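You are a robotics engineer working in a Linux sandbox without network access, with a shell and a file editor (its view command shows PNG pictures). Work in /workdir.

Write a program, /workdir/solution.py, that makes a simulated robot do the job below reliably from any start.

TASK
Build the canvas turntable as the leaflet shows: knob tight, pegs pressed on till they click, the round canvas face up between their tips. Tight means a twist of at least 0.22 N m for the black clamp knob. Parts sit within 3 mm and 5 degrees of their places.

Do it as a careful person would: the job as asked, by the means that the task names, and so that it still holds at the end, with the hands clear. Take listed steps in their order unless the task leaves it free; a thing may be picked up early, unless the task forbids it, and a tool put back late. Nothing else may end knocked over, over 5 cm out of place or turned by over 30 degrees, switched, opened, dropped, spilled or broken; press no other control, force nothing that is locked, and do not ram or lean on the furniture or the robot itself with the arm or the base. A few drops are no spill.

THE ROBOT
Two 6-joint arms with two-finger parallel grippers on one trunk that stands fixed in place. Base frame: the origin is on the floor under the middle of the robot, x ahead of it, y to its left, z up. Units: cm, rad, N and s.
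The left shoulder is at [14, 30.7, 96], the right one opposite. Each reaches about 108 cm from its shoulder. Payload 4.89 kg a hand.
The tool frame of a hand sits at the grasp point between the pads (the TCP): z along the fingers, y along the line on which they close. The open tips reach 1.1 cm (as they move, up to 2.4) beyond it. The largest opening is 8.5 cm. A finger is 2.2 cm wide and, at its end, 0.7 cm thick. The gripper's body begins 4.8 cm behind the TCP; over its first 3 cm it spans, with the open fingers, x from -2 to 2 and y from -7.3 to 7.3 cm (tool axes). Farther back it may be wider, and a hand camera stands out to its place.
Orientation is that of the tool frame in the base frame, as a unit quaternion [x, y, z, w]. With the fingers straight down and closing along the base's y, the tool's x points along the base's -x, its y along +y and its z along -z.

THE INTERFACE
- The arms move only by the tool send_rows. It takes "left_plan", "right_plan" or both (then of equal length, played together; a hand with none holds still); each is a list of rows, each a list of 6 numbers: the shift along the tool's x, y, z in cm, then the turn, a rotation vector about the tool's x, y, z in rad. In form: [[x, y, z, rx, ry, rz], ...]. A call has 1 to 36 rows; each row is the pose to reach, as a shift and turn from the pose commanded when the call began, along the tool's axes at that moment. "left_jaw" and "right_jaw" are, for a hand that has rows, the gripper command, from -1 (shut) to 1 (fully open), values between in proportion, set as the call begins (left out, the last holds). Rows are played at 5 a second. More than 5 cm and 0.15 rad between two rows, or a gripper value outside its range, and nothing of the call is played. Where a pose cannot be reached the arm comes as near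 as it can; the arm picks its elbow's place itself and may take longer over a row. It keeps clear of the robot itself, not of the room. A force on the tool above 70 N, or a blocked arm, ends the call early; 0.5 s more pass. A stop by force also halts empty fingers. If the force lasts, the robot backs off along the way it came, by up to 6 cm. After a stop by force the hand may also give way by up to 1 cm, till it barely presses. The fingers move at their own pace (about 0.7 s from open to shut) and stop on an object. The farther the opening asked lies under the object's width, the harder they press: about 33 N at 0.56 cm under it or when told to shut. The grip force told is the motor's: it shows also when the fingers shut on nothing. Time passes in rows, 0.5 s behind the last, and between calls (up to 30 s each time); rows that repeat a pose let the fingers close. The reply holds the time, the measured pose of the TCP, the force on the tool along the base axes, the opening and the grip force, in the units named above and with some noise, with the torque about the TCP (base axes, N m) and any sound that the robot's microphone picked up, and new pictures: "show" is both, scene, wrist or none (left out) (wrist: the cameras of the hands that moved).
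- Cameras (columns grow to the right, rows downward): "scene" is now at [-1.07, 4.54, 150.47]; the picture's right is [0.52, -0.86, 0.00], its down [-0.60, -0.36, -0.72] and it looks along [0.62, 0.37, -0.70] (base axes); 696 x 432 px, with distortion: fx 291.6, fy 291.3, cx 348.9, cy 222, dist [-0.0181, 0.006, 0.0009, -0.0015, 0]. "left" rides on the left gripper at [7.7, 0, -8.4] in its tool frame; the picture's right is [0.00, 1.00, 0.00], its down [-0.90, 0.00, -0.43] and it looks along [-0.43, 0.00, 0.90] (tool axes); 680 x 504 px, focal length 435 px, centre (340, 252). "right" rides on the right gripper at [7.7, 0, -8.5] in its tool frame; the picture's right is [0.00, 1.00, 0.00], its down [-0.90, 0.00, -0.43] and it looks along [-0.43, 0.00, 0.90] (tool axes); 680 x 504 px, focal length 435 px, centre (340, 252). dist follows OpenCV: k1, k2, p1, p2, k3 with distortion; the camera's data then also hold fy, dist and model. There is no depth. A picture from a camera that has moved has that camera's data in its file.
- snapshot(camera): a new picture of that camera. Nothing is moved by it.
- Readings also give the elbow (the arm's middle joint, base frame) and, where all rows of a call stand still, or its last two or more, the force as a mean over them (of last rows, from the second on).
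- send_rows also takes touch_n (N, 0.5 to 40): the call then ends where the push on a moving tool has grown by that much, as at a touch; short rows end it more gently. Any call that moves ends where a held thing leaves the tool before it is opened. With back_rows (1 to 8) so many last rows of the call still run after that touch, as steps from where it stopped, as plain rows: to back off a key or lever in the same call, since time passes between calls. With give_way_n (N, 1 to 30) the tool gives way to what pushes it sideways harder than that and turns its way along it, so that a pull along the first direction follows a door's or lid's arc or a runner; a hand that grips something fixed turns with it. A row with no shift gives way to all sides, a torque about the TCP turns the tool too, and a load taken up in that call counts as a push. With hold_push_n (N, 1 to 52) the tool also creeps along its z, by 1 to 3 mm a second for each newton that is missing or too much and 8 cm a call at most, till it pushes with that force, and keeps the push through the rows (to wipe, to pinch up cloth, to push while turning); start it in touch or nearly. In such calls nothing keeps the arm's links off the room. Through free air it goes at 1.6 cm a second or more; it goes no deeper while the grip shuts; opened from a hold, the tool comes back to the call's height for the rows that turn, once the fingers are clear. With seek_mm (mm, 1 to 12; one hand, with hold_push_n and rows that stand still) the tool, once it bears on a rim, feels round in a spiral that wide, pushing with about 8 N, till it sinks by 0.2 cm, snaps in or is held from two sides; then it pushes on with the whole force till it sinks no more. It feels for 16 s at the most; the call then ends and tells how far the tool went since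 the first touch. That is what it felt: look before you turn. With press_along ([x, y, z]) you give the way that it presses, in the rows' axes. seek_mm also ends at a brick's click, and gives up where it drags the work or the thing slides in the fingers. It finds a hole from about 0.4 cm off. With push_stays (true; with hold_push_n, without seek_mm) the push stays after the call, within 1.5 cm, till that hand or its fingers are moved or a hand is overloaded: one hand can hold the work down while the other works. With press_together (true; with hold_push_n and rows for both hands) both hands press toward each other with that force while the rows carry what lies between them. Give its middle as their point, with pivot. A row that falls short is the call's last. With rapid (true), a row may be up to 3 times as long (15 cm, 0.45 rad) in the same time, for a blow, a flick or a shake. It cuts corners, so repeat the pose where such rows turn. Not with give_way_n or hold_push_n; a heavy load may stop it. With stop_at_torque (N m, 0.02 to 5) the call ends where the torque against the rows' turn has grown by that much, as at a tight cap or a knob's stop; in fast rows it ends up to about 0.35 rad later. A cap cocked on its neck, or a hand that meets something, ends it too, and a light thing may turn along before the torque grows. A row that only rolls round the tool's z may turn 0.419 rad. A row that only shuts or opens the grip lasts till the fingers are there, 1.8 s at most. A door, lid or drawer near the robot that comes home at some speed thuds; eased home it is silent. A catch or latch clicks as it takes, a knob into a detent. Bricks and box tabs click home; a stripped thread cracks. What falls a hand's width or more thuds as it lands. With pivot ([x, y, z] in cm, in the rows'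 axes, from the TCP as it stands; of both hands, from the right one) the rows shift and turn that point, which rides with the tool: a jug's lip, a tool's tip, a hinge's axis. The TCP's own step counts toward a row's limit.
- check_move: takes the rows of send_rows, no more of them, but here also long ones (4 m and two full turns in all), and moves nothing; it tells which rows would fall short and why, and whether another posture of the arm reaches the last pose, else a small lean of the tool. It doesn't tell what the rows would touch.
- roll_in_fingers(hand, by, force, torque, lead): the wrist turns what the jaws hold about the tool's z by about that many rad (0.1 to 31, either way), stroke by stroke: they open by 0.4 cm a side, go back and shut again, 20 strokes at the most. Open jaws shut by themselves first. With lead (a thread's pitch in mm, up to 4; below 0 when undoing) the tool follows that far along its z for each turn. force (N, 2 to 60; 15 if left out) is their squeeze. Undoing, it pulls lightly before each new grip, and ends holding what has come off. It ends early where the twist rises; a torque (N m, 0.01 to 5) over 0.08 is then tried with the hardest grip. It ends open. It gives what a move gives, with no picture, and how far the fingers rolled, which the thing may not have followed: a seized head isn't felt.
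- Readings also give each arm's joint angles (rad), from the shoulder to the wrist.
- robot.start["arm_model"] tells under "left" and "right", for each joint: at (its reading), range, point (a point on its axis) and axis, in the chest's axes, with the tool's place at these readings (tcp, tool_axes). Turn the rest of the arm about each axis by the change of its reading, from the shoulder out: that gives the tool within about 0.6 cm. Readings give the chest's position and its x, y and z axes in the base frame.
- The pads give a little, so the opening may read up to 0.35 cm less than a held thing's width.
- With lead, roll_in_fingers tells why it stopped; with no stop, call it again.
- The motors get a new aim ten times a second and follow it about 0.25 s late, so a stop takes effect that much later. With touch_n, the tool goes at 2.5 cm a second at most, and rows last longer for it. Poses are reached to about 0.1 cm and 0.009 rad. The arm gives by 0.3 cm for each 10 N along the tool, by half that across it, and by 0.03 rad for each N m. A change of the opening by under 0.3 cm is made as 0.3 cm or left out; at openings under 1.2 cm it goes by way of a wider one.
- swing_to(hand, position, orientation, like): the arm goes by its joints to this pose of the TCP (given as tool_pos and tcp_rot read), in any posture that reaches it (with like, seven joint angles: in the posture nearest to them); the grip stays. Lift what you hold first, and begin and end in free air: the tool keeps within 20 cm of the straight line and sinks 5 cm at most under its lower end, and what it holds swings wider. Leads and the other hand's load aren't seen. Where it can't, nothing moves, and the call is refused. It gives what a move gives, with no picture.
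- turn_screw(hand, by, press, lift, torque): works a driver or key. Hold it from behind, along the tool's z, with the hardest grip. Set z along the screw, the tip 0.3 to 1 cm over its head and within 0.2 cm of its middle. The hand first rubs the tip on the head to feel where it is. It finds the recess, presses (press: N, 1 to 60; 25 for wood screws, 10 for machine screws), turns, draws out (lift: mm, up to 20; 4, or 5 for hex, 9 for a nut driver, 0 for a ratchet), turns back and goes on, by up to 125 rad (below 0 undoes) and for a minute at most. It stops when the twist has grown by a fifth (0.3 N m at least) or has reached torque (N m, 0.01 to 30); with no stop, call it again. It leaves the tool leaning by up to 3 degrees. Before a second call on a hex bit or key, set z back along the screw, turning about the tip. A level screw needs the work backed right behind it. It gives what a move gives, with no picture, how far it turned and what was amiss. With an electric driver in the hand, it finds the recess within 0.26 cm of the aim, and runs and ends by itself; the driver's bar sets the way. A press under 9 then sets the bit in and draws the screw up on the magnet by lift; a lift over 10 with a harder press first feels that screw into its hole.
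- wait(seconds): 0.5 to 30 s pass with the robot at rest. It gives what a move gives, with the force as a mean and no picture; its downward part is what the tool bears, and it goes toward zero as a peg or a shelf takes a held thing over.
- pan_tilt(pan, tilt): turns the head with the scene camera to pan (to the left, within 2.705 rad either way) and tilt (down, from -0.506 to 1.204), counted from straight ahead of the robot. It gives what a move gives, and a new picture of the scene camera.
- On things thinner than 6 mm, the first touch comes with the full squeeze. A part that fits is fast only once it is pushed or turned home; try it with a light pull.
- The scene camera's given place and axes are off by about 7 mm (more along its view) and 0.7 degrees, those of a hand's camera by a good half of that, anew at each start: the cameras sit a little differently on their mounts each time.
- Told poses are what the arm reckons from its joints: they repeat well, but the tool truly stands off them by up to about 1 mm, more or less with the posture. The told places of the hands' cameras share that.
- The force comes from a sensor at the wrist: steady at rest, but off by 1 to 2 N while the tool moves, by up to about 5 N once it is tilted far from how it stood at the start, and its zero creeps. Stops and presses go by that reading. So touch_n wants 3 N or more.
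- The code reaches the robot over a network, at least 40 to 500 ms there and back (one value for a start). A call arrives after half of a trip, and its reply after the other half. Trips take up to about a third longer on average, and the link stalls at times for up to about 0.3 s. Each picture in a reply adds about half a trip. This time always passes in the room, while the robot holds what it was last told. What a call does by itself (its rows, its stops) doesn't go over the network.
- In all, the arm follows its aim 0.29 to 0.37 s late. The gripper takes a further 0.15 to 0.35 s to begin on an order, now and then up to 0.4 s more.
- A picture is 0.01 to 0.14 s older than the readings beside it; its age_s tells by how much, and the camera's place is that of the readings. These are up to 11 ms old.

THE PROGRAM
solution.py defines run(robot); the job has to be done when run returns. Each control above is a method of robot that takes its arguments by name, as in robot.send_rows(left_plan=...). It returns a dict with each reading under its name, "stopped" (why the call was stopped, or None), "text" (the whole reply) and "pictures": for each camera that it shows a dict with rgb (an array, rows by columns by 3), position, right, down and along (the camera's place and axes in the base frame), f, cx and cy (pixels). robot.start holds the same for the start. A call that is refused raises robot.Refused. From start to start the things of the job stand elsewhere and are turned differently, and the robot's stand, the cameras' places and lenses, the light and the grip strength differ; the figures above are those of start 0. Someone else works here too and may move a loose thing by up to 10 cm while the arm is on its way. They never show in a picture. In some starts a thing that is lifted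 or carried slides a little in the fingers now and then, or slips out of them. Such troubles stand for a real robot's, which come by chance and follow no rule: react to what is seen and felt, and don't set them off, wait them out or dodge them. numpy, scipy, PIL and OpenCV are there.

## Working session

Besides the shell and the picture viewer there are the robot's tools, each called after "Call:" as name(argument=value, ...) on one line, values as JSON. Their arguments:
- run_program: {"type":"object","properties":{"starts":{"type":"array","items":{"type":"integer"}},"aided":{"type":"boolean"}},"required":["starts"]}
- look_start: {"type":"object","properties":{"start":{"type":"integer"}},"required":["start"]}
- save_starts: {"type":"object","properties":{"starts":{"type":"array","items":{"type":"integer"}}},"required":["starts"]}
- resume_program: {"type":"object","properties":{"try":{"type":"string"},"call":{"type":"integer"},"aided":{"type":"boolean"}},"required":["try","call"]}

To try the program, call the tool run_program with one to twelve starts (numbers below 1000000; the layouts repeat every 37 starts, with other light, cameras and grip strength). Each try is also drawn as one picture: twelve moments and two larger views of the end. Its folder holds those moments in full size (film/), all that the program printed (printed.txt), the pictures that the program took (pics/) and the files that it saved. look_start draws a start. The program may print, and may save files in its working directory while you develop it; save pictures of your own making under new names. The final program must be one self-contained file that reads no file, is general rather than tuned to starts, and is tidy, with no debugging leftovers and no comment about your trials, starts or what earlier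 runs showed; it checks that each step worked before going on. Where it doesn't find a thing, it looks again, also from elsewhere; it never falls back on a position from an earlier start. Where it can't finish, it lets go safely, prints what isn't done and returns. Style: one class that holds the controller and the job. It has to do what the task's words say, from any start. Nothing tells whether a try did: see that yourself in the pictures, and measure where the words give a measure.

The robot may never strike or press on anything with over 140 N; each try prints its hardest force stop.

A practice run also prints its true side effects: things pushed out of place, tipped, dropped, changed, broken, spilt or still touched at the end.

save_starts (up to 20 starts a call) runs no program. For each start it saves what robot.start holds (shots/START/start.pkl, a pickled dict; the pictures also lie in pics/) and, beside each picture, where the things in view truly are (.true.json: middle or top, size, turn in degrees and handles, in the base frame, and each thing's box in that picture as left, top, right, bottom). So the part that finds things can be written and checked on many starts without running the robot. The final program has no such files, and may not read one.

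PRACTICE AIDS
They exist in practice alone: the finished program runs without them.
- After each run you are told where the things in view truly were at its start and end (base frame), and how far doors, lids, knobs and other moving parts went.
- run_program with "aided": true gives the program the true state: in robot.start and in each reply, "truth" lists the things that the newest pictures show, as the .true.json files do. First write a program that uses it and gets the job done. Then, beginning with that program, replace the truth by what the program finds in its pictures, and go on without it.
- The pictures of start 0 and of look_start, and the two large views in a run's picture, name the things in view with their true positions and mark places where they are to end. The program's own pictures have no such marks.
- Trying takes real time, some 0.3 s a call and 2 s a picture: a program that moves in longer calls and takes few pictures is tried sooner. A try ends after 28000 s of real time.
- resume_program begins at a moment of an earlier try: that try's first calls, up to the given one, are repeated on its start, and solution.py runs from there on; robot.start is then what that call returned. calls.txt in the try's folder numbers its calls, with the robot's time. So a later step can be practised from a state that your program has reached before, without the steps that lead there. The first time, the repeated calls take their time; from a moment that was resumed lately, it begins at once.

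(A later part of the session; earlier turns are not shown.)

```bash
cd /workdir && sed -n '/===== ring/,/===== peg FAILED/p' runs/013_start38/trace.txt | cut -c1-210 | grep -v "LOOK" | grep -v regrip
```

```text
===== ring@161
#162 t287.6 travel<find<pick n13 {'left_jaw': 0.29} l[84.82, 21.93, 87.39] F[0.3, -1.0, 0.8] Mz0.01 w5.53 j7 0.48
    find (knob) -> P[82.91 21.08 74.9 ] yaw0.0 tilt0.0 sup [0.   0.   0.8  0.79] ([83.0, 21.0, 75.8], -45.0, 0)
#164 t290.2 travel<pick<add n7  l[82.88, 21.05, 81.05] F[0.6, -0.8, 1.1] Mz0.01 w5.53 j7 0.504
#166 t293.0 move<pick<add n9 {'touch_n': 5} l[82.86, 21.01, 77.62] F[0.6, 0.2, 1.5] Mz0.01 w5.53 j7 0.504
#167 t295.0 set_opening<pick<add n1 {'left_jaw': -1.0} l[82.86, 21.01, 77.64] F[0.3, 0.5, 1.4] Mz0.01 w4.17 j7 0.504
#168 t296.9 move<pick<add n6  l[82.86, 21.03, 81.64] F[1.0, -0.8, -0.4] Mz-0.01 w4.17 j7 0.504
    measure_grip (~) -> True sup [0.84 0.85] grip [-0.01  0.06  2.74] tilt [-0.2  0.2] at [82.9  21.15 78.91] true ([83.0, 21.1, 79.8], -45.0, 0)
    pick (knob) -> True sup [0.79 0.83 0.84 0.85] 
#170 t300.9 travel<look_at_turntable<insert n15  l[67.74, 54.07, 94.74] F[0.9, -1.1, 0.3] Mz-0.01 w4.08 j7 -0.173
    measure_grip (~) -> True sup [0.81 0.85] grip [-0.01  0.05  2.74] tilt [-0.2  0.2] at [67.76 54.14 92.01] true ([67.9, 54.1, 92.9], -59.0, 0)
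    follow (~) -> True sup [0.64] P[65.09 53.44 74.  ] yaw13.3 tilt0.0 true [([65.2, 53.3, 77.2], -49.0, 0)] [([65.2, 53.4, 81.4], -32.0, 0)]
    target (~ (knob 10.00 0.00 0.00)) -> P[65.09 53.44 84.  ] yaw13.3 tilt0.0 sup [] 
#172 t303.2 move<insert<add n6  l[65.04, 53.37, 87.78] F[1.5, -0.5, 1.1] Mz0.01 w4.08 j7 -0.178
    measure_grip (~) -> True sup [0.82 0.84] grip [-0.    0.06  2.74] tilt [-0.2  0.2] at [65.11 53.46 85.07] true ([65.2, 53.4, 85.9], -59.0, 0)
#174 t306.6 insert<add n12 {'touch_n': 4} l[65.03, 53.3, 86.72] F[0.1, -0.2, 1.5] Mz0.01 w4.08 j7 -0.178 stopped in row 12 (left hand): the force on the tool changed by as much as was asked; the commanded pose 
    insert ((knob 10.00 0.00 0.00)) -> True sup [0.85 0.64 0.82 0.84] 83.98
#175 t308.2 set_opening<release<add n1 {'left_jaw': 0.27} l[65.03, 53.3, 86.73] F[0.1, 0.3, 1.2] Mz0.01 w5.41 j7 -0.176
#176 t309.5 move<tighten<add n3  l[65.17, 53.47, 86.72] F[0.6, 0.2, 0.9] Mz0.01 w5.41 j7 -0.187
#177 t313.5 move<steady_platter<tighten n16 {'right_jaw': 0.18} r[51.27, 31.15, 96.68] F[1.0, 2.1, 0.5] Mz-0.04 w5.03 j7 -0.131
#178 t316.2 move<steady_platter<tighten n10  r[59.71, 44.64, 85.79] F[0.6, 2.0, 0.5] Mz-0.08 w5.03 j7 -0.101
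#179 t318.8 move<steady_platter<tighten n9 {'touch_n': 5} r[59.72, 44.74, 82.67] F[1.1, 2.7, 1.0] Mz-0.06 w5.0 j7 -0.094
#180 t320.1 set_opening<steady_platter<tighten n1 {'right_jaw': -0.39} r[59.71, 44.75, 82.67] F[1.1, 2.4, 1.3] Mz-0.05 w2.6 j7 -0.099
#184 t327.0 push<tighten<add n3 {'hold_push_n': 5} l[65.15, 53.41, 86.75] F[0.8, -2.2, 4.8] Mz0.0 w4.2 j7 2.801
#185 t331.5 roll<tighten<add n19 {'stop_at_torque': 0.15} l[65.16, 53.4, 86.63] F[1.8, -3.4, 5.1] Mz0.04 w4.2 j7 -2.801
#189 t345.0 roll<tighten<add n19 {'stop_at_torque': 0.15} l[65.16, 53.38, 86.32] F[1.8, -4.1, 1.1] Mz-0.04 w4.17 j7 -2.801
#193 t357.3 roll<tighten<add n19 {'stop_at_torque': 0.15} l[65.17, 53.42, 86.22] F[3.0, -0.8, -0.1] Mz0.02 w4.05 j7 -2.801
#197 t369.2 roll<tighten<add n19 {'stop_at_torque': 0.15} l[65.15, 53.4, 86.13] F[1.3, -4.4, 3.7] Mz0.03 w4.17 j7 -2.806
#201 t381.3 roll<tighten<add n19 {'stop_at_torque': 0.15} l[65.17, 53.38, 86.0] F[3.3, -2.9, 1.1] Mz0.03 w4.2 j7 -2.801
#205 t392.9 roll<tighten<add n19 {'stop_at_torque': 0.15} l[65.16, 53.38, 85.88] F[0.6, -3.7, 0.8] Mz0.03 w4.11 j7 -2.801
#209 t404.9 roll<tighten<add n19 {'stop_at_torque': 0.15} l[65.18, 53.39, 85.85] F[-0.8, 0.5, 0.5] Mz-0.07 w4.17 j7 -1.222 stopped in row 16 (left hand): the torque grew by the amount asked; the commanded pose 
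#210 t406.7 tighten<add n5  l[65.2, 53.38, 85.85] F[1.9, -0.8, 0.7] Mz0.14 w4.17 j7 -1.314
#211 t408.4 tighten<add n5  l[65.22, 53.35, 85.85] F[1.3, -1.9, 1.0] Mz0.2 w4.17 j7 -1.454
#212 t410.2 tighten<add n5  l[65.22, 53.31, 85.84] F[1.4, -0.7, 0.7] Mz0.3 w4.17 j7 -1.592
#213 t411.9 tighten<add n5  l[65.22, 53.31, 85.83] F[1.3, -0.4, 0.8] Mz0.34 w4.17 j7 -1.632
#214 t413.7 tighten<add n5  l[65.22, 53.3, 85.83] F[0.8, -0.9, 0.6] Mz0.4 w4.17 j7 -1.67
#215 t415.0 set_opening<tighten<add n1 {'left_jaw': 0.32} l[65.23, 53.31, 85.84] F[0.4, 0.2, 0.6] Mz-0.01 w5.64 j7 -1.679
#216 t416.8 move<tighten<add n5  l[65.27, 53.4, 90.84] F[0.6, -0.8, -0.4] Mz-0.02 w5.64 j7 -1.681
#217 t418.1 set_opening<free_platter<tighten n1 {'right_jaw': 0.18} r[59.69, 44.76, 82.66] F[1.7, 2.5, 0.9] Mz-0.02 w5.0 j7 -0.099
#218 t420.3 free_platter<tighten<add n7  r[52.32, 32.87, 96.66] F[0.8, 2.7, 0.4] Mz-0.12 w5.03 j7 -0.12
#219 t424.4 move<park_right_hand<free_platter n17  r[42.09, -21.99, 108.07] F[-0.1, 1.0, -0.3] Mz0.01 w5.03 j7 0.175
#220 t428.0 travel<seated<add n14  l[67.68, 54.08, 94.84] F[-0.2, -0.8, 0.1] Mz0.0 w5.64 j7 -0.178
    follow (~) -> True sup [0.63] P[65.16 53.39 74.  ] yaw10.0 tilt0.0 true [([65.2, 53.3, 77.2], -49.0, 0)] [([65.2, 53.3, 81.4], -35.0, 0)]
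    seated ((knob 9.20 0.00 0.00)) -> True sup [0.63 0.87] [([65.2, 53.3, 84.1], -79.0, 0)]
===== knob@221
#222 t431.3 travel<find<pick n11 {'left_jaw': -0.11} l[68.55, 26.06, 87.44] F[0.8, -0.9, 0.5] Mz0.01 w3.84 j7 -0.241
    find (peg) -> P[66.59 26.7  74.9 ] yaw0.0 tilt0.0 sup [0.68 0.2  0.76 0.76] ([66.6, 26.7, 77.2], -45.0, 0)
#224 t433.8 travel<pick<add n7  l[66.57, 26.77, 83.62] F[0.8, -0.5, 1.3] Mz0.01 w3.84 j7 -0.251
#226 t437.4 move<pick<add n13 {'touch_n': 5} l[66.61, 26.77, 78.33] F[0.6, -0.7, 1.1] Mz0.01 w3.84 j7 -0.251
#227 t439.0 set_opening<pick<add n1 {'left_jaw': -1.0} l[66.6, 26.78, 78.33] F[0.9, -0.4, 1.1] Mz0.0 w2.4 j7 -0.255
#228 t440.9 move<pick<add n6  l[66.61, 26.78, 82.3] F[1.1, -0.2, -0.2] Mz-0.02 w2.4 j7 -0.255
    measure_grip (~) -> True sup [0.71 0.78] grip [-0.06  0.07  3.58] tilt [-2.3 -0.4] at [66.71 26.74 78.73] true ([66.7, 26.7, 81.2], -45.0, 0)
    pick (peg) -> True sup [0.76 0.76 0.71 0.78] 
#230 t444.7 travel<look_at_turntable<insert n14  l[70.38, 57.27, 94.76] F[1.3, -0.1, 0.3] Mz-0.01 w2.4 j7 -0.265
    measure_grip (~) -> True sup [0.73 0.75] grip [-0.07  0.07  3.58] tilt [-2.3 -0.4] at [70.46 57.37 91.23] true ([70.4, 57.3, 93.7], -19.0, 1)
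    follow (~) -> True sup [0.74] P[65.17 53.39 74.  ] yaw9.9 tilt0.0 true [([65.2, 53.3, 77.2], -49.0, 0)] [([65.2, 53.3, 81.4], -35.0, 0)]
    target (~ (peg 8.00 8.30 0.79)) -> P[69.92 60.14 82.  ] yaw9.9 tilt0.0 sup [0.77] 
#232 t447.0 move<insert<add n6  l[69.67, 60.07, 87.06] F[0.5, 0.1, 1.2] Mz-0.01 w2.4 j7 -0.319
    measure_grip (~) -> True sup [0.71 0.73] grip [-0.06  0.08  3.58] tilt [-2.3 -0.4] at [69.92 60.14 83.53] true ([69.8, 60.1, 86.0], -19.0, 2)
#234 t450.5 insert<add n14 {'touch_n': 4} l[69.68, 60.09, 86.18] F[2.3, 0.2, 1.3] Mz-0.02 w2.4 j7 -0.319 stopped in row 13 (left hand): the force on the tool changed by as much as was asked; the commanded pose 
#235 t452.3 push<insert<add n5 {'hold_push_n': 12} l[69.83, 60.21, 85.62] F[4.5, 4.8, 7.5] Mz-0.01 w2.4 j7 -0.318
#236 t453.6 ease_off<insert<add n2  l[69.79, 60.23, 85.64] F[4.6, 4.6, 5.1] Mz0.02 w2.4 j7 -0.318
    insert ((peg 8.00 8.30 0.79)) -> True sup [0.74 0.77 0.71 0.73] 82.06
#237 t455.5 push<click_peg<add n6 {'hold_push_n': 28} l[69.85, 60.24, 85.05] F[3.2, 3.9, 26.7] Mz-0.03 w2.4 j7 -0.319 heard: snap
#238 t456.7 ease_off<click_peg<add n2  l[69.79, 60.23, 85.1] F[4.5, 4.5, 12.2] Mz0.01 w2.4 j7 -0.318
#239 t458.9 set_opening<release<add n1 {'left_jaw': -0.13} l[69.76, 60.23, 85.2] F[0.5, 0.2, 2.0] Mz-0.02 w3.76 j7 -0.318
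#240 t461.0 travel<seated<add n7  l[70.24, 57.13, 94.16] F[0.7, -0.3, 1.2] Mz-0.02 w3.76 j7 -0.264
#241 t462.4 travel<seated<add n3  l[70.19, 57.29, 94.79] F[0.5, -0.5, 0.5] Mz0.0 w3.76 j7 -0.265
    follow (~) -> True sup [0.68] P[65.1  53.41 74.  ] yaw10.2 tilt0.0 true [([65.2, 53.3, 77.2], -49.0, 0)] [([65.2, 53.3, 81.4], -34.0, 0)]
    seated ((peg 8.00 8.30 0.79)) -> True sup [0.68 0.69] [([69.7, 60.0, 84.4], -19.0, 5), ([70.5, 22.9, 77.2], -45.0, 0), ([74.3, 19.1, 77.2], -45.0, 0), ([78.1, 15.3, 77.2], -45.0, 0)]
===== peg@242
#243 t466.0 travel<find<pick n13 {'left_jaw': -0.11} l[72.55, 22.07, 87.3] F[0.9, -0.7, 1.4] Mz-0.02 w3.76 j7 -0.243
    find (peg) -> P[70.42 22.9  74.9 ] yaw0.0 tilt0.0 sup [0.57 0.26 0.72 0.78] ([70.5, 22.9, 77.2], -45.0, 0)
#245 t468.8 travel<pick<add n8  l[70.42, 23.0, 83.66] F[0.7, -0.7, 2.0] Mz0.0 w3.76 j7 -0.257
#247 t472.3 move<pick<add n13 {'touch_n': 5} l[70.44, 23.01, 78.27] F[1.9, -0.5, 1.3] Mz-0.01 w3.76 j7 -0.257
#248 t473.7 set_opening<pick<add n1 {'left_jaw': -1.0} l[70.44, 23.01, 78.28] F[1.6, 0.1, 1.8] Mz0.0 w2.4 j7 -0.257
#249 t475.7 move<pick<add n6  l[70.4, 22.94, 82.27] F[0.9, -0.5, 0.4] Mz-0.02 w2.4 j7 -0.255
    measure_grip (~) -> True sup [0.65 0.77] grip [-0.08  0.07  3.56] tilt [-2.  -0.3] at [70.5  22.91 78.72] true ([70.5, 22.9, 81.2], -44.0, 0)
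    pick (peg) -> True sup [0.78 0.74 0.65 0.77] 
#251 t479.7 travel<look_at_turntable<insert n15  l[64.44, 56.3, 94.8] F[0.7, 0.0, 1.1] Mz-0.02 w2.4 j7 -0.286
    measure_grip (~) -> True sup [0.71 0.72] grip [-0.09  0.07  3.56] tilt [-2.  -0.3] at [64.53 56.42 91.26] true ([64.5, 56.3, 93.8], -15.0, 0)
    follow (~) -> True sup [0.67] P[65.09 53.39 74.  ] yaw10.5 tilt0.0 true [([65.2, 53.3, 77.2], -49.0, 0)] [([65.2, 53.3, 81.4], -34.0, 0)]
    target (~ (peg 8.00 8.30 2.36)) -> P[58.25 58.08 82.  ] yaw10.5 tilt0.0 sup [0.68] 
#253 t482.1 move<insert<add n7  l[58.05, 58.02, 87.07] F[0.5, -0.6, 0.5] Mz-0.01 w2.4 j7 -0.377
    measure_grip (~) -> True sup [0.65 0.59] grip [-0.06  0.06  3.55] tilt [-2.  -0.3] at [58.24 58.07 83.55] true ([58.1, 58.0, 86.0], -15.0, 2)
#255 t485.6 insert<add n14 {'touch_n': 4} l[58.05, 57.95, 86.11] F[1.4, -1.1, 1.0] Mz-0.02 w2.4 j7 -0.377 stopped in row 13 (left hand): the force on the tool changed by as much as was asked; the commanded pose
#256 t487.4 push<insert<add n5 {'hold_push_n': 12} l[58.04, 58.08, 85.59] F[-1.2, 1.0, 7.5] Mz-0.01 w2.4 j7 -0.375
#257 t488.5 ease_off<insert<add n2  l[58.05, 58.08, 85.61] F[-1.0, 1.0, 4.5] Mz-0.01 w2.4 j7 -0.375
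    insert ((peg 8.00 8.30 2.36)) -> True sup [0.67 0.68 0.65 0.59] 82.06
#258 t490.5 push<click_peg<add n6 {'hold_push_n': 28} l[58.06, 58.16, 84.96] F[-4.0, 1.9, 23.8] Mz-0.06 w2.4 j7 -0.379 heard: snap
#259 t491.6 ease_off<click_peg<add n2  l[58.09, 58.12, 85.02] F[-0.8, 1.4, 9.4] Mz0.01 w2.4 j7 -0.375
#260 t493.4 set_opening<release<add n1 {'left_jaw': -0.13} l[58.09, 58.1, 84.97] F[0.8, 0.3, 1.5] Mz-0.02 w3.72 j7 -0.374
#261 t495.6 travel<seated<add n7  l[64.19, 56.18, 94.44] F[0.7, -0.1, 0.6] Mz-0.03 w3.72 j7 -0.286
    follow (~) -> True sup [0.64] P[65.14 53.4  74.  ] yaw10.2 tilt0.0 true [([65.2, 53.3, 77.2], -49.0, 0)] [([65.2, 53.3, 81.4], -35.0, 0)]
    seated ((peg 8.00 8.30 2.36)) -> True sup [0.64 0.86] [([69.9, 60.0, 84.5], -19.0, 3), ([58.4, 58.0, 84.4], -15.0, 2), ([74.3, 19.1, 77.2], -45.0, 0), ([78.1, 15.3, 77.2], -45.0, 0)]
===== peg@262
#263 t499.4 travel<find<pick n14 {'left_jaw': -0.11} l[76.46, 18.24, 87.52] F[1.1, -0.5, 1.8] Mz-0.01 w3.72 j7 -0.241
    find (peg) -> P[74.25 19.13 74.9 ] yaw0.0 tilt0.0 sup [0.64 0.81 0.26 0.78] ([74.3, 19.1, 77.2], -45.0, 0)
#265 t502.3 travel<pick<add n9  l[74.24, 19.18, 83.67] F[0.8, -0.2, 1.7] Mz0.0 w3.72 j7 -0.009
#267 t505.9 move<pick<add n13 {'touch_n': 5} l[74.24, 19.16, 78.19] F[1.6, -0.3, 2.3] Mz-0.01 w3.72 j7 -0.009
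#268 t507.5 set_opening<pick<add n1 {'left_jaw': -1.0} l[74.25, 19.16, 78.21] F[1.0, 0.0, 2.5] Mz-0.01 w2.36 j7 -0.009
#269 t509.4 move<pick<add n6  l[74.19, 19.16, 82.19] F[1.5, -0.2, 1.2] Mz-0.03 w2.36 j7 -0.009
    measure_grip (~) -> True sup [0.69 0.75] grip [-0.02  0.07  3.31] tilt [-0.  -0.1] at [74.22 19.17 78.9 ] true ([74.3, 19.1, 81.2], -45.0, 0)
    pick (peg) -> True sup [0.78 0.74 0.69 0.75] 
#271 t513.4 travel<look_at_turntable<insert n15  l[65.45, 50.51, 94.8] F[0.7, -0.1, 0.7] Mz-0.02 w2.36 j7 -0.199
    measure_grip (~) -> True sup [0.59 0.74] grip [-0.15  0.07  3.53] tilt [-2.1 -0.3] at [65.61 50.55 91.28] true ([65.5, 50.5, 93.8], -27.0, 0)
    follow (~) -> True sup [0.68] P[65.16 53.35 74.  ] yaw10.3 tilt0.0 true [([65.2, 53.3, 77.2], -49.0, 0)] [([65.2, 53.3, 81.4], -35.0, 0)]
    target (~ (peg 8.00 8.30 3.93)) -> P[60.57 46.51 82.  ] yaw10.3 tilt0.0 sup [0.71] 
#273 t515.9 move<insert<add n7  l[60.34, 46.42, 87.06] F[0.4, 0.3, 1.4] Mz0.0 w2.36 j7 -0.155
    measure_grip (~) -> True sup [0.64 0.63] grip [-0.15  0.07  3.53] tilt [-2.1 -0.3] at [60.61 46.53 83.56] true ([60.5, 46.4, 86.1], -27.0, 2)
#275 t519.6 insert<add n14 {'touch_n': 4} l[60.25, 46.31, 85.75] F[1.6, 0.7, 2.1] Mz-0.02 w2.36 j7 -0.155 stopped in row 14 (left hand): the force on the tool changed by as much as was asked; the commanded pose
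#276 t521.4 push<insert<add n5 {'hold_push_n': 12} l[60.24, 46.29, 85.45] F[-1.2, -4.0, 9.5] Mz-0.02 w2.36 j7 -0.157
#277 t522.5 ease_off<insert<add n2  l[60.26, 46.29, 85.48] F[-0.6, -2.4, 5.1] Mz-0.01 w2.36 j7 -0.155
    insert ((peg 8.00 8.30 3.93)) -> True sup [0.68 0.71 0.64 0.63] 81.95
#278 t524.5 push<click_peg<add n6 {'hold_push_n': 28} l[60.31, 46.25, 84.84] F[-4.1, -6.9, 26.1] Mz0.02 w2.36 j7 -0.154 heard: snap
#279 t525.6 ease_off<click_peg<add n2  l[60.33, 46.29, 84.94] F[-1.3, -4.5, 11.0] Mz-0.03 w2.36 j7 -0.157
#280 t527.2 set_opening<release<add n1 {'left_jaw': -0.13} l[60.34, 46.31, 84.9] F[0.9, -0.3, 1.5] Mz-0.02 w3.72 j7 -0.157
#281 t529.4 travel<seated<add n7  l[65.37, 50.51, 94.47] F[0.7, -0.1, 1.2] Mz-0.02 w3.72 j7 -0.19
    follow (~) -> True sup [0.72] P[65.15 53.42 74.  ] yaw10.9 tilt0.0 true [([65.2, 53.3, 77.2], -49.0, 0)] [([65.2, 53.4, 81.4], -34.0, 0)]
    seated ((peg 8.00 8.30 3.93)) -> True sup [0.72 0.71] [([69.8, 60.1, 84.5], -18.0, 3), ([58.3, 58.0, 84.4], -14.0, 1), ([60.6, 46.5, 84.4], -27.0, 2), ([78.1, 15.3, 77.2], -45.0, 0)]
===== peg@282
#283 t533.3 travel<find<pick n14 {'left_jaw': -0.11} l[80.32, 14.86, 87.29] F[2.0, 0.1, 1.7] Mz0.0 w3.72 j7 0.0
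    find (peg) -> P[78.07 15.32 74.9 ] yaw0.0 tilt0.0 sup [0.28 0.76 0.31 0.75] ([78.1, 15.3, 77.2], -45.0, 0)
#285 t536.0 travel<pick<add n8  l[78.06, 15.37, 83.72] F[1.4, -0.1, 1.6] Mz0.0 w3.72 j7 -0.003
#287 t539.6 move<pick<add n13 {'touch_n': 5} l[78.13, 15.32, 78.26] F[0.3, 0.9, 1.2] Mz-0.01 w3.72 j7 -0.003
#288 t540.9 set_opening<pick<add n1 {'left_jaw': -1.0} l[78.14, 15.32, 78.28] F[0.5, 0.8, 1.5] Mz0.0 w2.4 j7 -0.003
#289 t542.9 move<pick<add n6  l[78.08, 15.32, 82.23] F[0.7, -0.7, 0.9] Mz-0.03 w2.4 j7 -0.003
    measure_grip (~) -> True sup [0.68 0.75] grip [-0.05  0.07  3.55] tilt [-2.  -0.3] at [78.14 15.31 78.69] true ([78.1, 15.3, 81.2], -45.0, 0)
    pick (peg) -> True sup [0.75 0.74 0.68 0.75] 
#291 t547.1 travel<look_at_turntable<insert n16  l[71.22, 51.74, 94.65] F[2.3, -0.3, 1.2] Mz-0.01 w2.36 j7 -0.169
    measure_grip (~) -> True sup [0.72 0.74] grip [-0.06  0.08  3.55] tilt [-2.  -0.3] at [71.28 51.81 91.1 ] true ([71.3, 51.7, 93.6], -30.0, 0)
    follow (~) -> True sup [0.71] P[65.14 53.43 74.  ] yaw10.8 tilt0.0 true [([65.2, 53.3, 77.2], -49.0, 0)] [([65.2, 53.4, 81.4], -34.0, 0)]
    target (~ (peg 8.00 8.30 5.50)) -> P[71.94 48.77 82.  ] yaw10.8 tilt0.0 sup [0.79] 
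#293 t549.3 move<insert<add n6  l[71.77, 48.65, 87.02] F[1.4, 0.2, 1.4] Mz-0.01 w2.36 j7 -0.119
    measure_grip (~) -> True sup [0.63 0.56] grip [-0.05  0.05  3.55] tilt [-2.  -0.3] at [71.96 48.72 83.48] true ([71.8, 48.7, 86.0], -30.0, 2)
#295 t552.8 insert<add n14 {'touch_n': 4} l[71.8, 48.71, 86.19] F[2.2, -0.9, 1.2] Mz-0.03 w2.36 j7 -0.119 stopped in row 13 (left hand): the force on the tool changed by as much as was asked; the commanded pose
#296 t554.6 push<insert<add n5 {'hold_push_n': 12} l[71.92, 48.62, 85.63] F[6.3, -4.0, 7.3] Mz-0.03 w2.36 j7 -0.12
#297 t555.8 ease_off<insert<add n2  l[71.85, 48.61, 85.74] F[6.4, -3.0, 5.9] Mz-0.03 w2.36 j7 -0.12
    insert ((peg 8.00 8.30 5.50)) -> True sup [0.71 0.79 0.63 0.56] 82.19
#298 t557.7 push<click_peg<add n6 {'hold_push_n': 28} l[72.0, 48.62, 85.01] F[6.3, -3.6, 26.3] Mz0.02 w2.36 j7 -0.117 heard: snap
#299 t558.9 ease_off<click_peg<add n2  l[71.98, 48.65, 85.09] F[7.3, -4.2, 11.9] Mz-0.03 w2.36 j7 -0.12
#300 t561.1 set_opening<release<add n1 {'left_jaw': -0.13} l[71.93, 48.66, 85.17] F[1.2, 0.1, 1.7] Mz-0.02 w3.72 j7 -0.12
#301 t563.2 travel<seated<add n7  l[71.09, 51.72, 94.15] F[1.1, -1.0, 0.9] Mz-0.01 w3.72 j7 -0.161
#302 t564.6 travel<seated<add n3  l[71.21, 51.53, 94.86] F[1.4, -0.5, 0.8] Mz-0.02 w3.72 j7 -0.159
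    follow (~) -> True sup [0.69] P[65.1  53.41 74.  ] yaw11.2 tilt0.0 true [([65.2, 53.4, 77.2], -50.0, 0)] [([65.2, 53.4, 81.4], -34.0, 0)]
    seated ((peg 8.00 8.30 5.50)) -> False sup [0.69 0.35] [([69.7, 60.2, 84.5], -18.0, 2), ([58.3, 57.9, 84.4], -14.0, 1), ([60.6, 46.5, 84.4], -27.0, 2), ([71.8, 48.8, 84.5], -30.0, 4)]
#304 t566.6 travel<press_home<add n5 {'left_jaw': -0.67} l[72.01, 48.77, 90.58] F[0.6, -0.2, 1.5] Mz0.0 w1.39 j7 -0.119
#305 t569.6 move<press_home<add n11 {'touch_n': 4} l[72.01, 48.78, 88.14] F[1.2, -0.9, 3.9] Mz-0.01 w1.45 j7 -0.115
#306 t573.3 push<press_home<add n8 {'hold_push_n': 50} l[72.41, 48.76, 87.61] F[4.1, -2.1, 48.1] Mz-0.01 w1.39 j7 -0.113
#307 t575.7 push<press_home<add n8 {'hold_push_n': 50} l[72.42, 48.77, 87.49] F[4.8, -3.4, 50.7] Mz0.04 w1.77 j7 -0.124
#308 t576.8 ease_off<press_home<add n2  l[72.32, 48.75, 87.63] F[6.1, -1.8, 27.2] Mz-0.03 w1.77 j7 -0.124
#309 t578.3 travel<seated<add n6  l[71.02, 51.44, 93.54] F[0.4, -0.4, 0.4] Mz-0.01 w1.36 j7 -0.152 stopped in row 5 (left hand): the held thing left the tool; the commanded pose is now the measured one
#310 t579.7 travel<seated<add n3  l[71.18, 51.62, 94.83] F[1.0, -0.6, 0.1] Mz-0.02 w1.36 j7 -0.159
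    follow (~) -> True sup [0.69] P[65.12 53.41 74.  ] yaw10.9 tilt0.0 true [([65.2, 53.4, 77.2], -50.0, 0)] [([65.2, 53.4, 81.4], -34.0, 0)]
    seated ((peg 8.00 8.30 5.50)) -> False sup [0.69 0.39] [([69.8, 60.2, 84.5], -18.0, 2), ([58.3, 57.9, 84.4], -14.0, 1), ([60.6, 46.5, 84.4], -27.0, 1), ([72.1, 48.7, 84.8], -31.0, 2)]
===== peg FAILED@311
```

```bash
cd /workdir && sed -n '/===== knob/,$p' runs/013_start42/trace.txt | cut -c1-230 | grep -v "LOOK" | grep -v regrip | head -150
```

```text
===== knob@211
#212 t421.6 travel<find<pick n10 {'left_jaw': -0.11} l[69.46, 25.5, 87.49] F[0.2, -0.4, 0.3] Mz0.0 w3.79 j7 -0.239
    find (peg) -> P[67.34 26.26 74.9 ] yaw0.0 tilt0.0 sup [0.68 0.73 0.26 0.75] ([67.4, 26.4, 77.2], -45.0, 0)
#214 t424.2 travel<pick<add n7  l[67.29, 26.29, 83.62] F[0.1, 0.6, 0.4] Mz0.0 w3.79 j7 -0.257
#216 t428.0 move<pick<add n13 {'touch_n': 5} l[67.31, 26.3, 78.31] F[0.4, 0.5, 0.1] Mz0.01 w3.79 j7 -0.257
#217 t429.7 set_opening<pick<add n1 {'left_jaw': -1.0} l[67.31, 26.3, 78.32] F[0.6, 0.1, 0.2] Mz0.01 w2.39 j7 -0.257
#218 t431.7 move<pick<add n6  l[67.32, 26.27, 82.31] F[0.1, 0.0, -0.8] Mz-0.02 w2.39 j7 -0.257
    measure_grip (~) -> True sup [0.67 0.65] grip [-0.04 -0.12  3.42] tilt [0.2 0.1] at [67.34 26.14 78.89] true ([67.3, 26.3, 81.2], -45.0, 0)
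    pick (peg) -> True sup [0.75 0.76 0.67 0.65] 
#220 t434.2 travel<look_at_turntable<insert n14  l[66.96, 38.38, 92.73] F[0.5, 0.0, 0.1] Mz-0.01 w0.0 j7 -0.255 heard: thud stopped in row 8 (left hand): the held thing left the tool; the commanded pose is now the measured one
#221 t436.7 travel<look_at_turntable<insert n7  l[66.83, 55.77, 94.85] F[0.0, -0.6, -0.4] Mz-0.02 w0.0 j7 -0.243
    measure_grip (~) -> False sup [] LOST
    insert ((peg 8.00 8.30 0.79)) -> False sup [] None
===== peg FAILED@222
#223 t440.3 travel<find<pick n12 {'left_jaw': -0.11} l[73.18, 21.62, 87.18] F[0.3, -0.6, -0.3] Mz0.0 w3.79 j7 -0.239
    find (peg) -> P[71.14 22.42 74.9 ] yaw0.0 tilt0.0 sup [0.21 0.54 0.22 0.76] ([71.2, 22.5, 77.2], -45.0, 0)
#225 t443.2 travel<pick<add n8  l[71.06, 22.36, 83.68] F[0.0, -0.5, 0.2] Mz-0.01 w3.79 j7 0.0
#227 t446.9 move<pick<add n13 {'touch_n': 5} l[71.15, 22.43, 78.2] F[0.2, -0.3, -0.2] Mz0.01 w3.79 j7 0.0
#228 t448.6 set_opening<pick<add n1 {'left_jaw': -1.0} l[71.15, 22.43, 78.22] F[0.2, -0.3, 0.4] Mz0.0 w2.37 j7 0.0
#229 t450.6 move<pick<add n6  l[71.15, 22.43, 82.28] F[0.0, 0.5, -0.5] Mz-0.02 w2.37 j7 0.0
    measure_grip (~) -> True sup [0.65 0.72] grip [ 0.01 -0.11  3.31] tilt [1. 0.] at [71.11 22.31 78.95] true ([71.2, 22.4, 81.3], -46.0, 0)
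    pick (peg) -> True sup [0.76 0.76 0.65 0.72] 
#231 t454.5 travel<look_at_turntable<insert n14  l[66.81, 55.86, 94.74] F[0.1, 0.1, -0.3] Mz-0.01 w2.37 j7 -0.246
    measure_grip (~) -> True sup [0.69 0.75] grip [-0.03 -0.12  3.38] tilt [ 0.4 -0. ] at [66.87 55.77 91.35] true ([66.8, 55.9, 93.7], -29.0, 0)
    follow (~) -> True sup [0.75] P[61.89 51.78 74.  ] yaw11.3 tilt0.0 true [([61.9, 51.9, 77.2], -50.0, 0)] [([62.0, 51.9, 81.4], -33.0, 0)]
    target (~ (peg 8.00 8.30 0.79)) -> P[66.48 58.7  82.  ] yaw11.3 tilt0.0 sup [0.74] 
#233 t456.9 move<insert<add n6  l[66.44, 58.77, 86.89] F[0.4, 0.0, 0.1] Mz0.01 w2.37 j7 -0.283
    measure_grip (~) -> True sup [0.63 0.69] grip [ 0.03 -0.09  3.33] tilt [ 0.2 -0.4] at [66.39 58.73 83.56] true ([66.5, 58.8, 85.9], -29.0, 0)
#235 t459.5 insert<add n14 {'touch_n': 4} l[66.48, 58.8, 86.27] F[0.5, 0.1, 0.1] Mz0.0 w2.37 j7 -0.283 stopped in row 8 (left hand): the force on the tool changed by as much as was asked; the commanded pose now li
#236 t461.4 push<insert<add n5 {'hold_push_n': 12} l[66.65, 58.88, 85.44] F[3.1, 3.0, 8.7] Mz0.02 w2.37 j7 -0.281
#237 t462.6 ease_off<insert<add n2  l[66.62, 58.89, 85.47] F[3.1, 2.8, 4.5] Mz0.02 w2.37 j7 -0.281
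    insert ((peg 8.00 8.30 0.79)) -> True sup [0.75 0.74 0.63 0.69] 82.14
#238 t464.6 push<click_peg<add n6 {'hold_push_n': 28} l[66.68, 58.91, 84.96] F[1.9, 3.6, 27.4] Mz-0.03 w2.37 j7 -0.284 heard: snap
#239 t465.8 ease_off<click_peg<add n2  l[66.67, 58.87, 85.01] F[3.3, 4.0, 11.9] Mz0.01 w2.37 j7 -0.279
#240 t468.1 set_opening<release<add n1 {'left_jaw': -0.13} l[66.63, 58.86, 85.06] F[0.5, 0.0, 0.5] Mz0.0 w3.72 j7 -0.279
#241 t470.3 travel<seated<add n7  l[66.79, 55.71, 94.18] F[0.7, -0.1, -0.2] Mz-0.01 w3.72 j7 -0.234
#242 t471.7 travel<seated<add n3  l[66.86, 55.83, 94.8] F[-0.3, -0.2, -0.5] Mz-0.02 w3.72 j7 -0.248
    follow (~) -> True sup [0.71] P[61.88 51.79 74.  ] yaw10.9 tilt0.0 true [([61.9, 51.9, 77.2], -50.0, 0)] [([61.9, 51.9, 81.4], -34.0, 0)]
    seated ((peg 8.00 8.30 0.79)) -> True sup [0.71 0.74] [([67.6, 30.7, 77.2], -25.0, 0), ([66.5, 58.7, 84.4], -29.0, 3), ([75.0, 18.7, 77.2], -45.0, 0), ([78.7, 14.8, 77.2], -45.0, 0)]
===== peg@243
#244 t475.1 travel<find<pick n11 {'left_jaw': -0.11} l[69.76, 30.68, 87.44] F[0.0, -0.4, -0.4] Mz0.0 w3.72 j7 0.002
    find (peg) -> P[67.59 30.58 74.9 ] yaw0.0 tilt0.0 sup [0.23 0.31 0.32 0.79] ([67.6, 30.7, 77.2], -25.0, 0)
#246 t478.0 travel<pick<add n8  l[67.55, 30.54, 83.61] F[0.2, -0.1, -0.1] Mz0.0 w3.72 j7 -0.002
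#248 t481.8 move<pick<add n13 {'touch_n': 5} l[67.58, 30.56, 78.25] F[0.7, -0.2, 0.5] Mz-0.01 w3.72 j7 -0.002
#249 t483.2 set_opening<pick<add n1 {'left_jaw': -1.0} l[67.58, 30.56, 78.26] F[0.4, -0.4, 0.6] Mz0.0 w2.39 j7 -0.002
#250 t485.3 move<pick<add n6  l[67.59, 30.55, 82.28] F[0.4, 0.0, -0.5] Mz-0.02 w2.39 j7 0.0
    measure_grip (~) -> True sup [0.68 0.74] grip [-0.02 -0.11  3.36] tilt [-0.1 -0.3] at [67.64 30.45 78.9 ] true ([67.6, 30.5, 81.3], -25.0, 0)
    pick (peg) -> True sup [0.79 0.82 0.68 0.74] 
#252 t489.1 travel<look_at_turntable<insert n13  l[61.03, 54.65, 94.74] F[0.5, 0.0, 0.1] Mz-0.02 w2.39 j7 -0.276
    measure_grip (~) -> True sup [0.67 0.72] grip [-0.03 -0.11  3.36] tilt [-0.1 -0.3] at [61.08 54.56 91.38] true ([61.1, 54.6, 93.7], -16.0, 0)
    follow (~) -> True sup [0.64] P[61.87 51.78 74.  ] yaw10.9 tilt0.0 true [([61.9, 51.9, 77.2], -50.0, 0)] [([61.9, 51.9, 81.4], -34.0, 0)]
    target (~ (peg 8.00 8.30 2.36)) -> P[55.   56.43 82.  ] yaw10.9 tilt0.0 sup [0.65] 
#254 t491.7 move<insert<add n7  l[54.9, 56.5, 86.82] F[0.1, -0.1, -0.5] Mz0.0 w2.39 j7 -0.365
    measure_grip (~) -> True sup [0.67 0.68] grip [ 0.01 -0.12  3.36] tilt [-0.1 -0.3] at [54.93 56.41 83.47] true ([55.0, 56.5, 85.8], -16.0, 0)
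#256 t495.4 insert<add n14 {'touch_n': 4} l[54.98, 56.57, 85.97] F[0.4, -0.4, 0.8] Mz-0.01 w2.39 j7 -0.365 stopped in row 13 (left hand): the force on the tool changed by as much as was asked; the commanded pose now l
#257 t497.3 push<insert<add n5 {'hold_push_n': 12} l[54.99, 56.72, 85.53] F[-3.9, 1.6, 8.2] Mz-0.01 w2.39 j7 -0.365
#258 t499.1 push<insert<add n5 {'hold_push_n': 12} l[55.01, 56.7, 85.42] F[-4.3, 3.1, 12.6] Mz0.01 w2.39 j7 -0.363
#259 t500.3 ease_off<insert<add n2  l[55.0, 56.66, 85.47] F[-2.6, 1.7, 4.7] Mz-0.01 w2.39 j7 -0.365
    insert ((peg 8.00 8.30 2.36)) -> True sup [0.64 0.65 0.67 0.68] 82.11
#260 t502.3 push<click_peg<add n6 {'hold_push_n': 28} l[55.01, 56.76, 84.92] F[-8.9, 4.5, 28.0] Mz-0.05 w2.39 j7 -0.368 heard: snap
#261 t503.5 ease_off<click_peg<add n2  l[55.01, 56.66, 85.02] F[-3.8, 3.6, 10.8] Mz0.04 w2.39 j7 -0.363
#262 t505.8 set_opening<release<add n1 {'left_jaw': -0.13} l[55.01, 56.66, 85.07] F[0.1, -0.3, 0.3] Mz0.0 w3.77 j7 -0.363
#263 t508.0 travel<seated<add n7  l[61.05, 54.58, 94.32] F[0.0, 0.1, -0.2] Mz-0.01 w3.77 j7 -0.276
#264 t509.4 travel<seated<add n3  l[61.12, 54.63, 94.82] F[0.4, 0.0, -0.5] Mz-0.02 w3.77 j7 -0.272
    follow (~) -> True sup [0.63] P[61.94 51.79 74.  ] yaw10.4 tilt0.0 true [([62.0, 51.9, 77.2], -50.0, 0)] [([62.0, 51.9, 81.4], -34.0, 0)]
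    seated ((peg 8.00 8.30 2.36)) -> False sup [0.63 0.29] [([55.3, 56.5, 84.4], -16.0, 3), ([66.7, 58.7, 84.4], -29.0, 2), ([75.0, 18.7, 77.2], -45.0, 0), ([78.7, 14.8, 77.2], -45.0, 0)]
#266 t511.6 travel<press_home<add n5 {'left_jaw': -0.67} l[54.99, 56.42, 90.57] F[0.6, 0.5, 0.0] Mz0.0 w1.44 j7 -0.36
#267 t514.6 move<press_home<add n11 {'touch_n': 4} l[55.0, 56.45, 88.19] F[-0.9, 0.6, 2.0] Mz0.02 w1.44 j7 -0.358
#268 t517.0 push<press_home<add n8 {'hold_push_n': 50} l[54.95, 56.74, 87.68] F[-12.1, 5.8, 49.5] Mz-0.01 w1.48 j7 -0.363
#269 t519.5 push<press_home<add n8 {'hold_push_n': 50} l[54.98, 56.79, 87.67] F[-10.9, 7.1, 48.8] Mz0.01 w1.44 j7 -0.363
#270 t521.8 ease_off<press_home<add n2  l[55.07, 56.69, 87.85] F[-0.6, -0.5, 5.5] Mz-0.03 w1.55 j7 -0.358 stopped in row 2 (left hand): the held thing left the tool; the commanded pose is now the measured one
#271 t523.2 travel<seated<add n6  l[58.02, 55.68, 92.86] F[0.0, -0.3, -0.3] Mz-0.02 w1.12 j7 -0.312 stopped in row 4 (left hand): the held thing left the tool; the commanded pose is now the measured one
#272 t524.6 travel<seated<add n3  l[61.06, 54.58, 94.82] F[-0.3, 0.0, -0.4] Mz-0.01 w1.44 j7 -0.274
    follow (~) -> True sup [0.62] P[61.9  51.84 74.  ] yaw9.8 tilt0.0 true [([62.0, 51.9, 77.2], -50.0, 0)] [([61.9, 51.9, 81.4], -35.0, 0)]
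    seated ((peg 8.00 8.30 2.36)) -> True sup [0.62 0.59] [([55.1, 56.8, 84.4], -15.0, 2), ([66.7, 58.6, 84.4], -30.0, 2), ([75.0, 18.7, 77.2], -45.0, 0), ([78.7, 14.8, 77.2], -45.0, 0)]
===== peg@273
#274 t528.9 travel<find<pick n15 {'left_jaw': -0.11} l[77.1, 17.61, 87.26] F[0.4, -0.2, -0.2] Mz0.0 w3.84 j7 -0.239
    find (peg) -> P[74.93 18.54 74.9 ] yaw0.0 tilt0.0 sup [0.56 0.71 0.24 0.76] ([75.0, 18.7, 77.2], -45.0, 0)
#276 t532.0 travel<pick<add n9  l[74.86, 18.58, 83.64] F[0.3, -0.2, 0.0] Mz0.0 w3.84 j7 -0.002
#278 t535.7 move<pick<add n13 {'touch_n': 5} l[74.89, 18.59, 78.25] F[0.4, 0.0, 0.2] Mz-0.01 w3.84 j7 -0.002
#279 t537.1 set_opening<pick<add n1 {'left_jaw': -1.0} l[74.89, 18.58, 78.26] F[0.3, -0.2, -0.2] Mz0.0 w2.37 j7 -0.002
#280 t539.2 move<pick<add n6  l[74.89, 18.6, 82.26] F[0.4, -0.3, -0.6] Mz-0.03 w2.37 j7 -0.002
    measure_grip (~) -> True sup [0.65 0.7 ] grip [-0.02 -0.12  3.36] tilt [-0.2  0. ] at [74.93 18.47 78.91] true ([74.9, 18.6, 81.3], -46.0, 0)
    pick (peg) -> True sup [0.76 0.77 0.65 0.7 ] 
#282 t543.3 travel<look_at_turntable<insert n15  l[62.15, 48.87, 94.82] F[0.3, 0.0, 0.0] Mz-0.01 w2.37 j7 -0.19
    measure_grip (~) -> True sup [0.65 0.74] grip [-0.06 -0.11  3.38] tilt [ 0.3 -0.2] at [62.23 48.79 91.42] true ([62.2, 48.9, 93.8], -28.0, 1)
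    follow (~) -> True sup [0.65] P[61.9 51.8 74. ] yaw9.8 tilt0.0 true [([62.0, 51.9, 77.2], -50.0, 0)] [([61.9, 51.9, 81.4], -35.0, 0)]
    target (~ (peg 8.00 8.30 3.93)) -> P[57.24 44.99 82.  ] yaw9.8 tilt0.0 sup [0.68] 
#284 t546.0 move<insert<add n7  l[57.25, 45.05, 86.9] F[0.5, 0.4, -0.1] Mz-0.01 w2.37 j7 -0.148
    measure_grip (~) -> True sup [0.63 0.68] grip [-0.06 -0.12  3.38] tilt [ 0.3 -0.2] at [57.32 44.96 83.5 ] true ([57.3, 45.0, 85.9], -27.0, 1)
#286 t549.7 insert<add n14 {'touch_n': 4} l[57.14, 45.03, 85.82] F[1.1, -0.4, 1.0] Mz-0.01 w2.37 j7 -0.148 stopped in row 14 (left hand): the force on the tool changed by as much as was asked; the commanded pose now l
#287 t551.6 push<insert<add n5 {'hold_push_n': 12} l[57.15, 44.98, 85.52] F[-1.5, -4.1, 9.8] Mz0.0 w2.37 j7 -0.15
#288 t553.4 push<insert<add n5 {'hold_push_n': 12} l[57.17, 44.99, 85.46] F[-2.0, -4.4, 12.1] Mz0.0 w2.37 j7 -0.15
#289 t554.6 ease_off<insert<add n2  l[57.18, 45.0, 85.51] F[-1.4, -3.0, 5.7] Mz0.02 w2.37 j7 -0.148
    insert ((peg 8.00 8.30 3.93)) -> True sup [0.65 0.68 0.63 0.68] 82.13
#290 t556.6 push<click_peg<add n6 {'hold_push_n': 28} l[57.23, 44.92, 84.95] F[-5.2, -6.4, 27.3] Mz0.05 w2.37 j7 -0.147 heard: snap
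#291 t557.9 ease_off<click_peg<add n2  l[57.18, 45.0, 85.05] F[-1.7, -4.1, 9.7] Mz-0.03 w2.37 j7 -0.152
#292 t559.7 set_opening<release<add n1 {'left_jaw': -0.13} l[57.17, 45.01, 85.0] F[0.6, 0.4, 0.3] Mz0.0 w3.72 j7 -0.152
#293 t561.9 travel<seated<add n7  l[62.12, 48.94, 94.5] F[0.1, -0.3, -0.2] Mz-0.01 w3.72 j7 -0.185
    follow (~) -> True sup [0.62] P[61.92 51.85 74.  ] yaw9.5 tilt0.0 true [([62.0, 51.9, 77.2], -50.0, 0)] [([62.0, 51.9, 81.4], -35.0, 0)]
    seated ((peg 8.00 8.30 3.93)) -> False sup [0.62 0.21] [([55.2, 56.8, 84.4], -16.0, 2), ([66.8, 58.7, 84.4], -30.0, 1), ([57.4, 45.2, 84.4], -28.0, 3), ([78.7, 14.8, 77.2], -45.0, 0)]
#295 t564.2 travel<press_home<add n5 {'left_jaw': -0.67} l[57.17, 45.0, 90.59] F[0.5, -0.2, 0.0] Mz0.01 w1.44 j7 -0.154
#296 t567.3 move<press_home<add n11 {'touch_n': 4} l[57.14, 44.96, 88.13] F[0.0, -0.1, 1.2] Mz0.01 w1.44 j7 -0.145
#297 t570.5 push<press_home<add n8 {'hold_push_n': 50} l[57.26, 44.75, 87.66] F[-6.7, -8.8, 49.7] Mz0.01 w1.4 j7 -0.145
#298 t572.9 push<press_home<add n8 {'hold_push_n': 50} l[57.33, 44.67, 87.63] F[-5.3, -9.4, 51.6] Mz0.0 w1.36 j7 -0.147
#299 t574.1 ease_off<press_home<add n2  l[57.25, 44.77, 87.79] F[-0.6, -5.1, 19.8] Mz-0.08 w1.25 j7 -0.148
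#300 t575.6 travel<seated<add n6  l[61.99, 48.97, 93.76] F[0.0, 0.0, -0.3] Mz-0.02 w1.4 j7 -0.19 stopped in row 5 (left hand): the held thing left the tool; the commanded pose is now the measured one
#301 t577.0 travel<seated<add n3  l[62.19, 48.86, 94.83] F[0.2, 0.3, 0.0] Mz-0.03 w1.4 j7 -0.188
    follow (~) -> True sup [0.63] P[61.9  51.81 74.  ] yaw10.7 tilt0.0 true [([62.0, 51.9, 77.2], -50.0, 0)] [([62.0, 51.9, 81.4], -34.0, 0)]
    seated ((peg 8.00 8.30 3.93)) -> False sup [0.63 0.22] [([55.0, 56.6, 84.4], -14.0, 1), ([66.6, 58.7, 84.4], -29.0, 1), ([57.3, 44.8, 84.4], -28.0, 2), ([78.7, 14.8, 77.2], -45.0, 0)]
===== peg FAILED@302
#303 t581.1 travel<find<pick n14 {'left_jaw': -0.11} l[80.97, 14.21, 87.28] F[0.1, -0.1, 0.3] Mz0.01 w3.79 j7 0.0
    find (peg) -> P[78.69 14.71 74.9 ] yaw0.0 tilt0.0 sup [0.8  0.72 0.3  0.75] ([78.7, 14.8, 77.2], -45.0, 0)
#305 t584.0 travel<pick<add n8  l[78.65, 14.73, 83.66] F[0.0, 0.1, 0.2] Mz0.0 w3.79 j7 -0.003
#307 t587.8 move<pick<add n13 {'touch_n': 5} l[78.69, 14.66, 78.24] F[0.2, 0.3, -0.1] Mz0.01 w3.79 j7 -0.002
#308 t589.2 set_opening<pick<add n1 {'left_jaw': -1.0} l[78.69, 14.66, 78.26] F[0.3, 0.4, 0.2] Mz0.0 w2.39 j7 -0.002
#309 t591.3 move<pick<add n6  l[78.68, 14.68, 82.27] F[0.5, 0.3, -0.8] Mz-0.02 w2.39 j7 -0.002
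    measure_grip (~) -> True sup [0.67 0.55] grip [ 0.02 -0.11  3.36] tilt [-0.2 -0.1] at [78.67 14.57 78.9 ] true ([78.7, 14.7, 81.3], -46.0, 0)
    pick (peg) -> True sup [0.75 0.79 0.67 0.55] 
#311 t595.6 travel<look_at_turntable<insert n16  l[62.02, 48.76, 94.91] F[0.6, -0.5, -0.1] Mz-0.01 w2.39 j7 -0.182
    measure_grip (~) -> True sup [0.63 0.7 ] grip [-0.01 -0.11  3.38] tilt [ 0.2 -0.3] at [62.02 48.68 91.53] true ([62.0, 48.8, 93.9], -25.0, 1)
    follow (~) -> True sup [0.63] P[61.9  51.78 74.  ] yaw10.7 tilt0.0 true [([62.0, 51.9, 77.2], -50.0, 0)] [([62.0, 51.9, 81.4], -34.0, 0)]
    target (~ (peg 8.00 8.30 3.93)) -> P[57.29 44.83 82.  ] yaw10.7 tilt0.0 sup [0.53] 
#313 t598.3 move<insert<add n7  l[57.91, 45.37, 88.65] F[9.6, 10.2, 38.8] Mz-0.04 w2.39 j7 -0.141
    measure_grip (~) -> True sup [0.62 0.65] grip [-0.02 -0.11  3.38] tilt [ 0.2 -0.3] at [58.04 45.36 85.24] true ([56.7, 44.4, 83.7], -29.0, 9)
#315 t600.1 move<insert<add n3  l[57.13, 44.55, 87.09] F[6.1, 1.5, 47.4] Mz-0.14 w2.32 j7 -0.14
    measure_grip (~) -> True sup [0.39 0.51 0.5  0.57] grip [-0.06 -0.14  2.39] tilt [-34.5  -0.8] at [57.19 44.42 84.69] true ([55.8, 44.0, 83.4], -32.0, 15)
#317 t602.1 move<insert<add n7  l[56.83, 44.86, 87.66] F[5.7, 10.5, 14.9] Mz0.0 w2.32 j7 -0.168 stops so far: 1, the hardest at 74 N stopped in row 4 (left hand): the force on the tool passed its limit at 74 N (the readings are fr
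    measure_grip (~) -> True sup [0.81 0.56 0.35 0.31] grip [ 0.37 -0.12  2.27] tilt [-45.4  -0.4] at [57.12 44.73 85.47] true ([56.3, 44.6, 83.9], -33.0, 19)
#319 t603.8 insert<add n14 {'touch_n': 4} l[56.8, 44.85, 87.85] F[2.1, 3.3, 4.1] Mz-0.02 w2.32 j7 -0.168 stops so far: 1, the hardest at 74 N stopped in row 1 (left hand): the force on the tool changed by as much as was asked; the
#320 t605.6 push<insert<add n5 {'hold_push_n': 12} l[56.84, 44.81, 87.78] F[1.5, 2.9, 11.8] Mz-0.05 w2.32 j7 -0.169 stops so far: 1, the hardest at 74 N
#321 t606.8 ease_off<insert<add n2  l[56.81, 44.85, 87.82] F[2.2, 3.4, 4.4] Mz-0.03 w2.32 j7 -0.169 stops so far: 1, the hardest at 74 N
    insert ((peg 8.00 8.30 3.93)) -> False sup [0.81 0.56 0.35 0.31] 85.55
#322 t608.6 move<add n5  l[56.73, 44.78, 90.69] F[0.4, 0.8, -0.6] Mz-0.03 w2.32 j7 -0.168 stops so far: 1, the hardest at 74 N
#323 t610.6 travel<look_at_turntable<insert n6  l[62.27, 48.84, 94.76] F[0.1, -0.2, -0.5] Mz-0.01 w2.32 j7 -0.169 stops so far: 1, the hardest at 74 N
    measure_grip (~) -> True sup [0.62 0.86] grip [ 0.43 -0.14  2.2 ] tilt [-46.8  -0.3] at [61.88 48.63 92.56] true ([63.9, 49.1, 93.8], -50.0, 56)
    follow (~) -> True sup [0.65] P[61.88 51.84 74.  ] yaw5.4 tilt0.0 true [([61.9, 51.9, 77.2], -50.0, 0)] [([61.9, 51.9, 81.4], -39.0, 0)]
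#325 t612.5 travel<look_at_turntable<insert n3  l[61.84, 49.15, 94.86] F[0.4, -0.2, -0.3] Mz-0.01 w2.32 j7 -0.176 stops so far: 1, the hardest at 74 N
    measure_grip (~) -> True sup [0.85 0.86] grip [ 0.43 -0.13  2.19] tilt [-46.8  -0.3] at [61.45 48.97 92.65] true ([63.5, 49.4, 93.9], -50.0, 56)
    follow (~) -> True sup [0.65] P[61.87 51.86 74.  ] yaw5.5 tilt0.0 true [([61.9, 51.9, 77.2], -50.0, 0)] [([61.9, 51.9, 81.4], -39.0, 0)]
    target (~ (peg 8.00 8.30 3.93)) -> P[56.62 45.39 82.  ] yaw5.5 tilt0.0 sup [0.54] 
#327 t615.8 move<insert<add n10  l[55.09, 45.31, 86.72] F[5.9, 1.8, 44.4] Mz-0.14 w2.32 j7 -0.255 stops so far: 1, the hardest at 74 N
    measure_grip (~) -> True sup [0.66 0.66] grip [ 0.42 -0.13  2.22] tilt [-46.8  -0.3] at [56.59 45.33 85.2 ] true ([56.8, 45.5, 87.6], -40.0, 1)
#329 t617.6 move<insert<add n3  l[55.19, 45.69, 84.66] F[9.5, 10.4, 33.1] Mz-0.14 w2.39 j7 -0.279 stops so far: 1, the hardest at 74 N
    measure_grip (~) -> True sup [0.19 0.24 0.23 0.26] grip [ 0.42 -0.13  2.22] tilt [-46.8  -0.3] at [56.64 45.77 83.05] true ([57.1, 45.9, 84.4], -40.0, 3)
#331 t619.5 move<insert<add n3  l[55.23, 45.46, 84.64] F[9.7, 14.0, 19.8] Mz-0.03 w2.44 j7 -0.258 stops so far: 1, the hardest at 74 N
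    measure_grip (~) -> True sup [0.23 0.2  0.21 0.21] grip [ 0.42 -0.13  2.22] tilt [-46.8  -0.3] at [56.69 45.51 83.05] true ([57.1, 45.6, 84.4], -40.0, 3)
#333 t621.2 insert<add n14 {'touch_n': 4} l[55.53, 45.83, 84.88] F[12.7, 15.2, 4.2] Mz-0.15 w2.44 j7 -0.264 stops so far: 1, the hardest at 74 N stopped in row 3 (left hand): the force on the tool changed by as much as was asked; 
#334 t638.3 push<insert<add n5 {'hold_push_n': 12, 'seek_mm': 4} l[55.93, 46.51, 84.35] F[-2.5, -1.7, 6.9] Mz-0.13 w2.32 j7 -0.251 the left tool went since the first touch: [0.38, 0.65, -0.54] stops so far: 1, the hardest at 74 N
#335 t655.3 push<insert<add n5 {'hold_push_n': 12, 'seek_mm': 4} l[55.66, 46.4, 84.24] F[9.8, 6.6, 5.6] Mz-0.25 w2.32 j7 -0.215 the left tool went since the first touch: [-0.27, -0.11, -0.12] stops so far: 1, the hardest at 74 N
```

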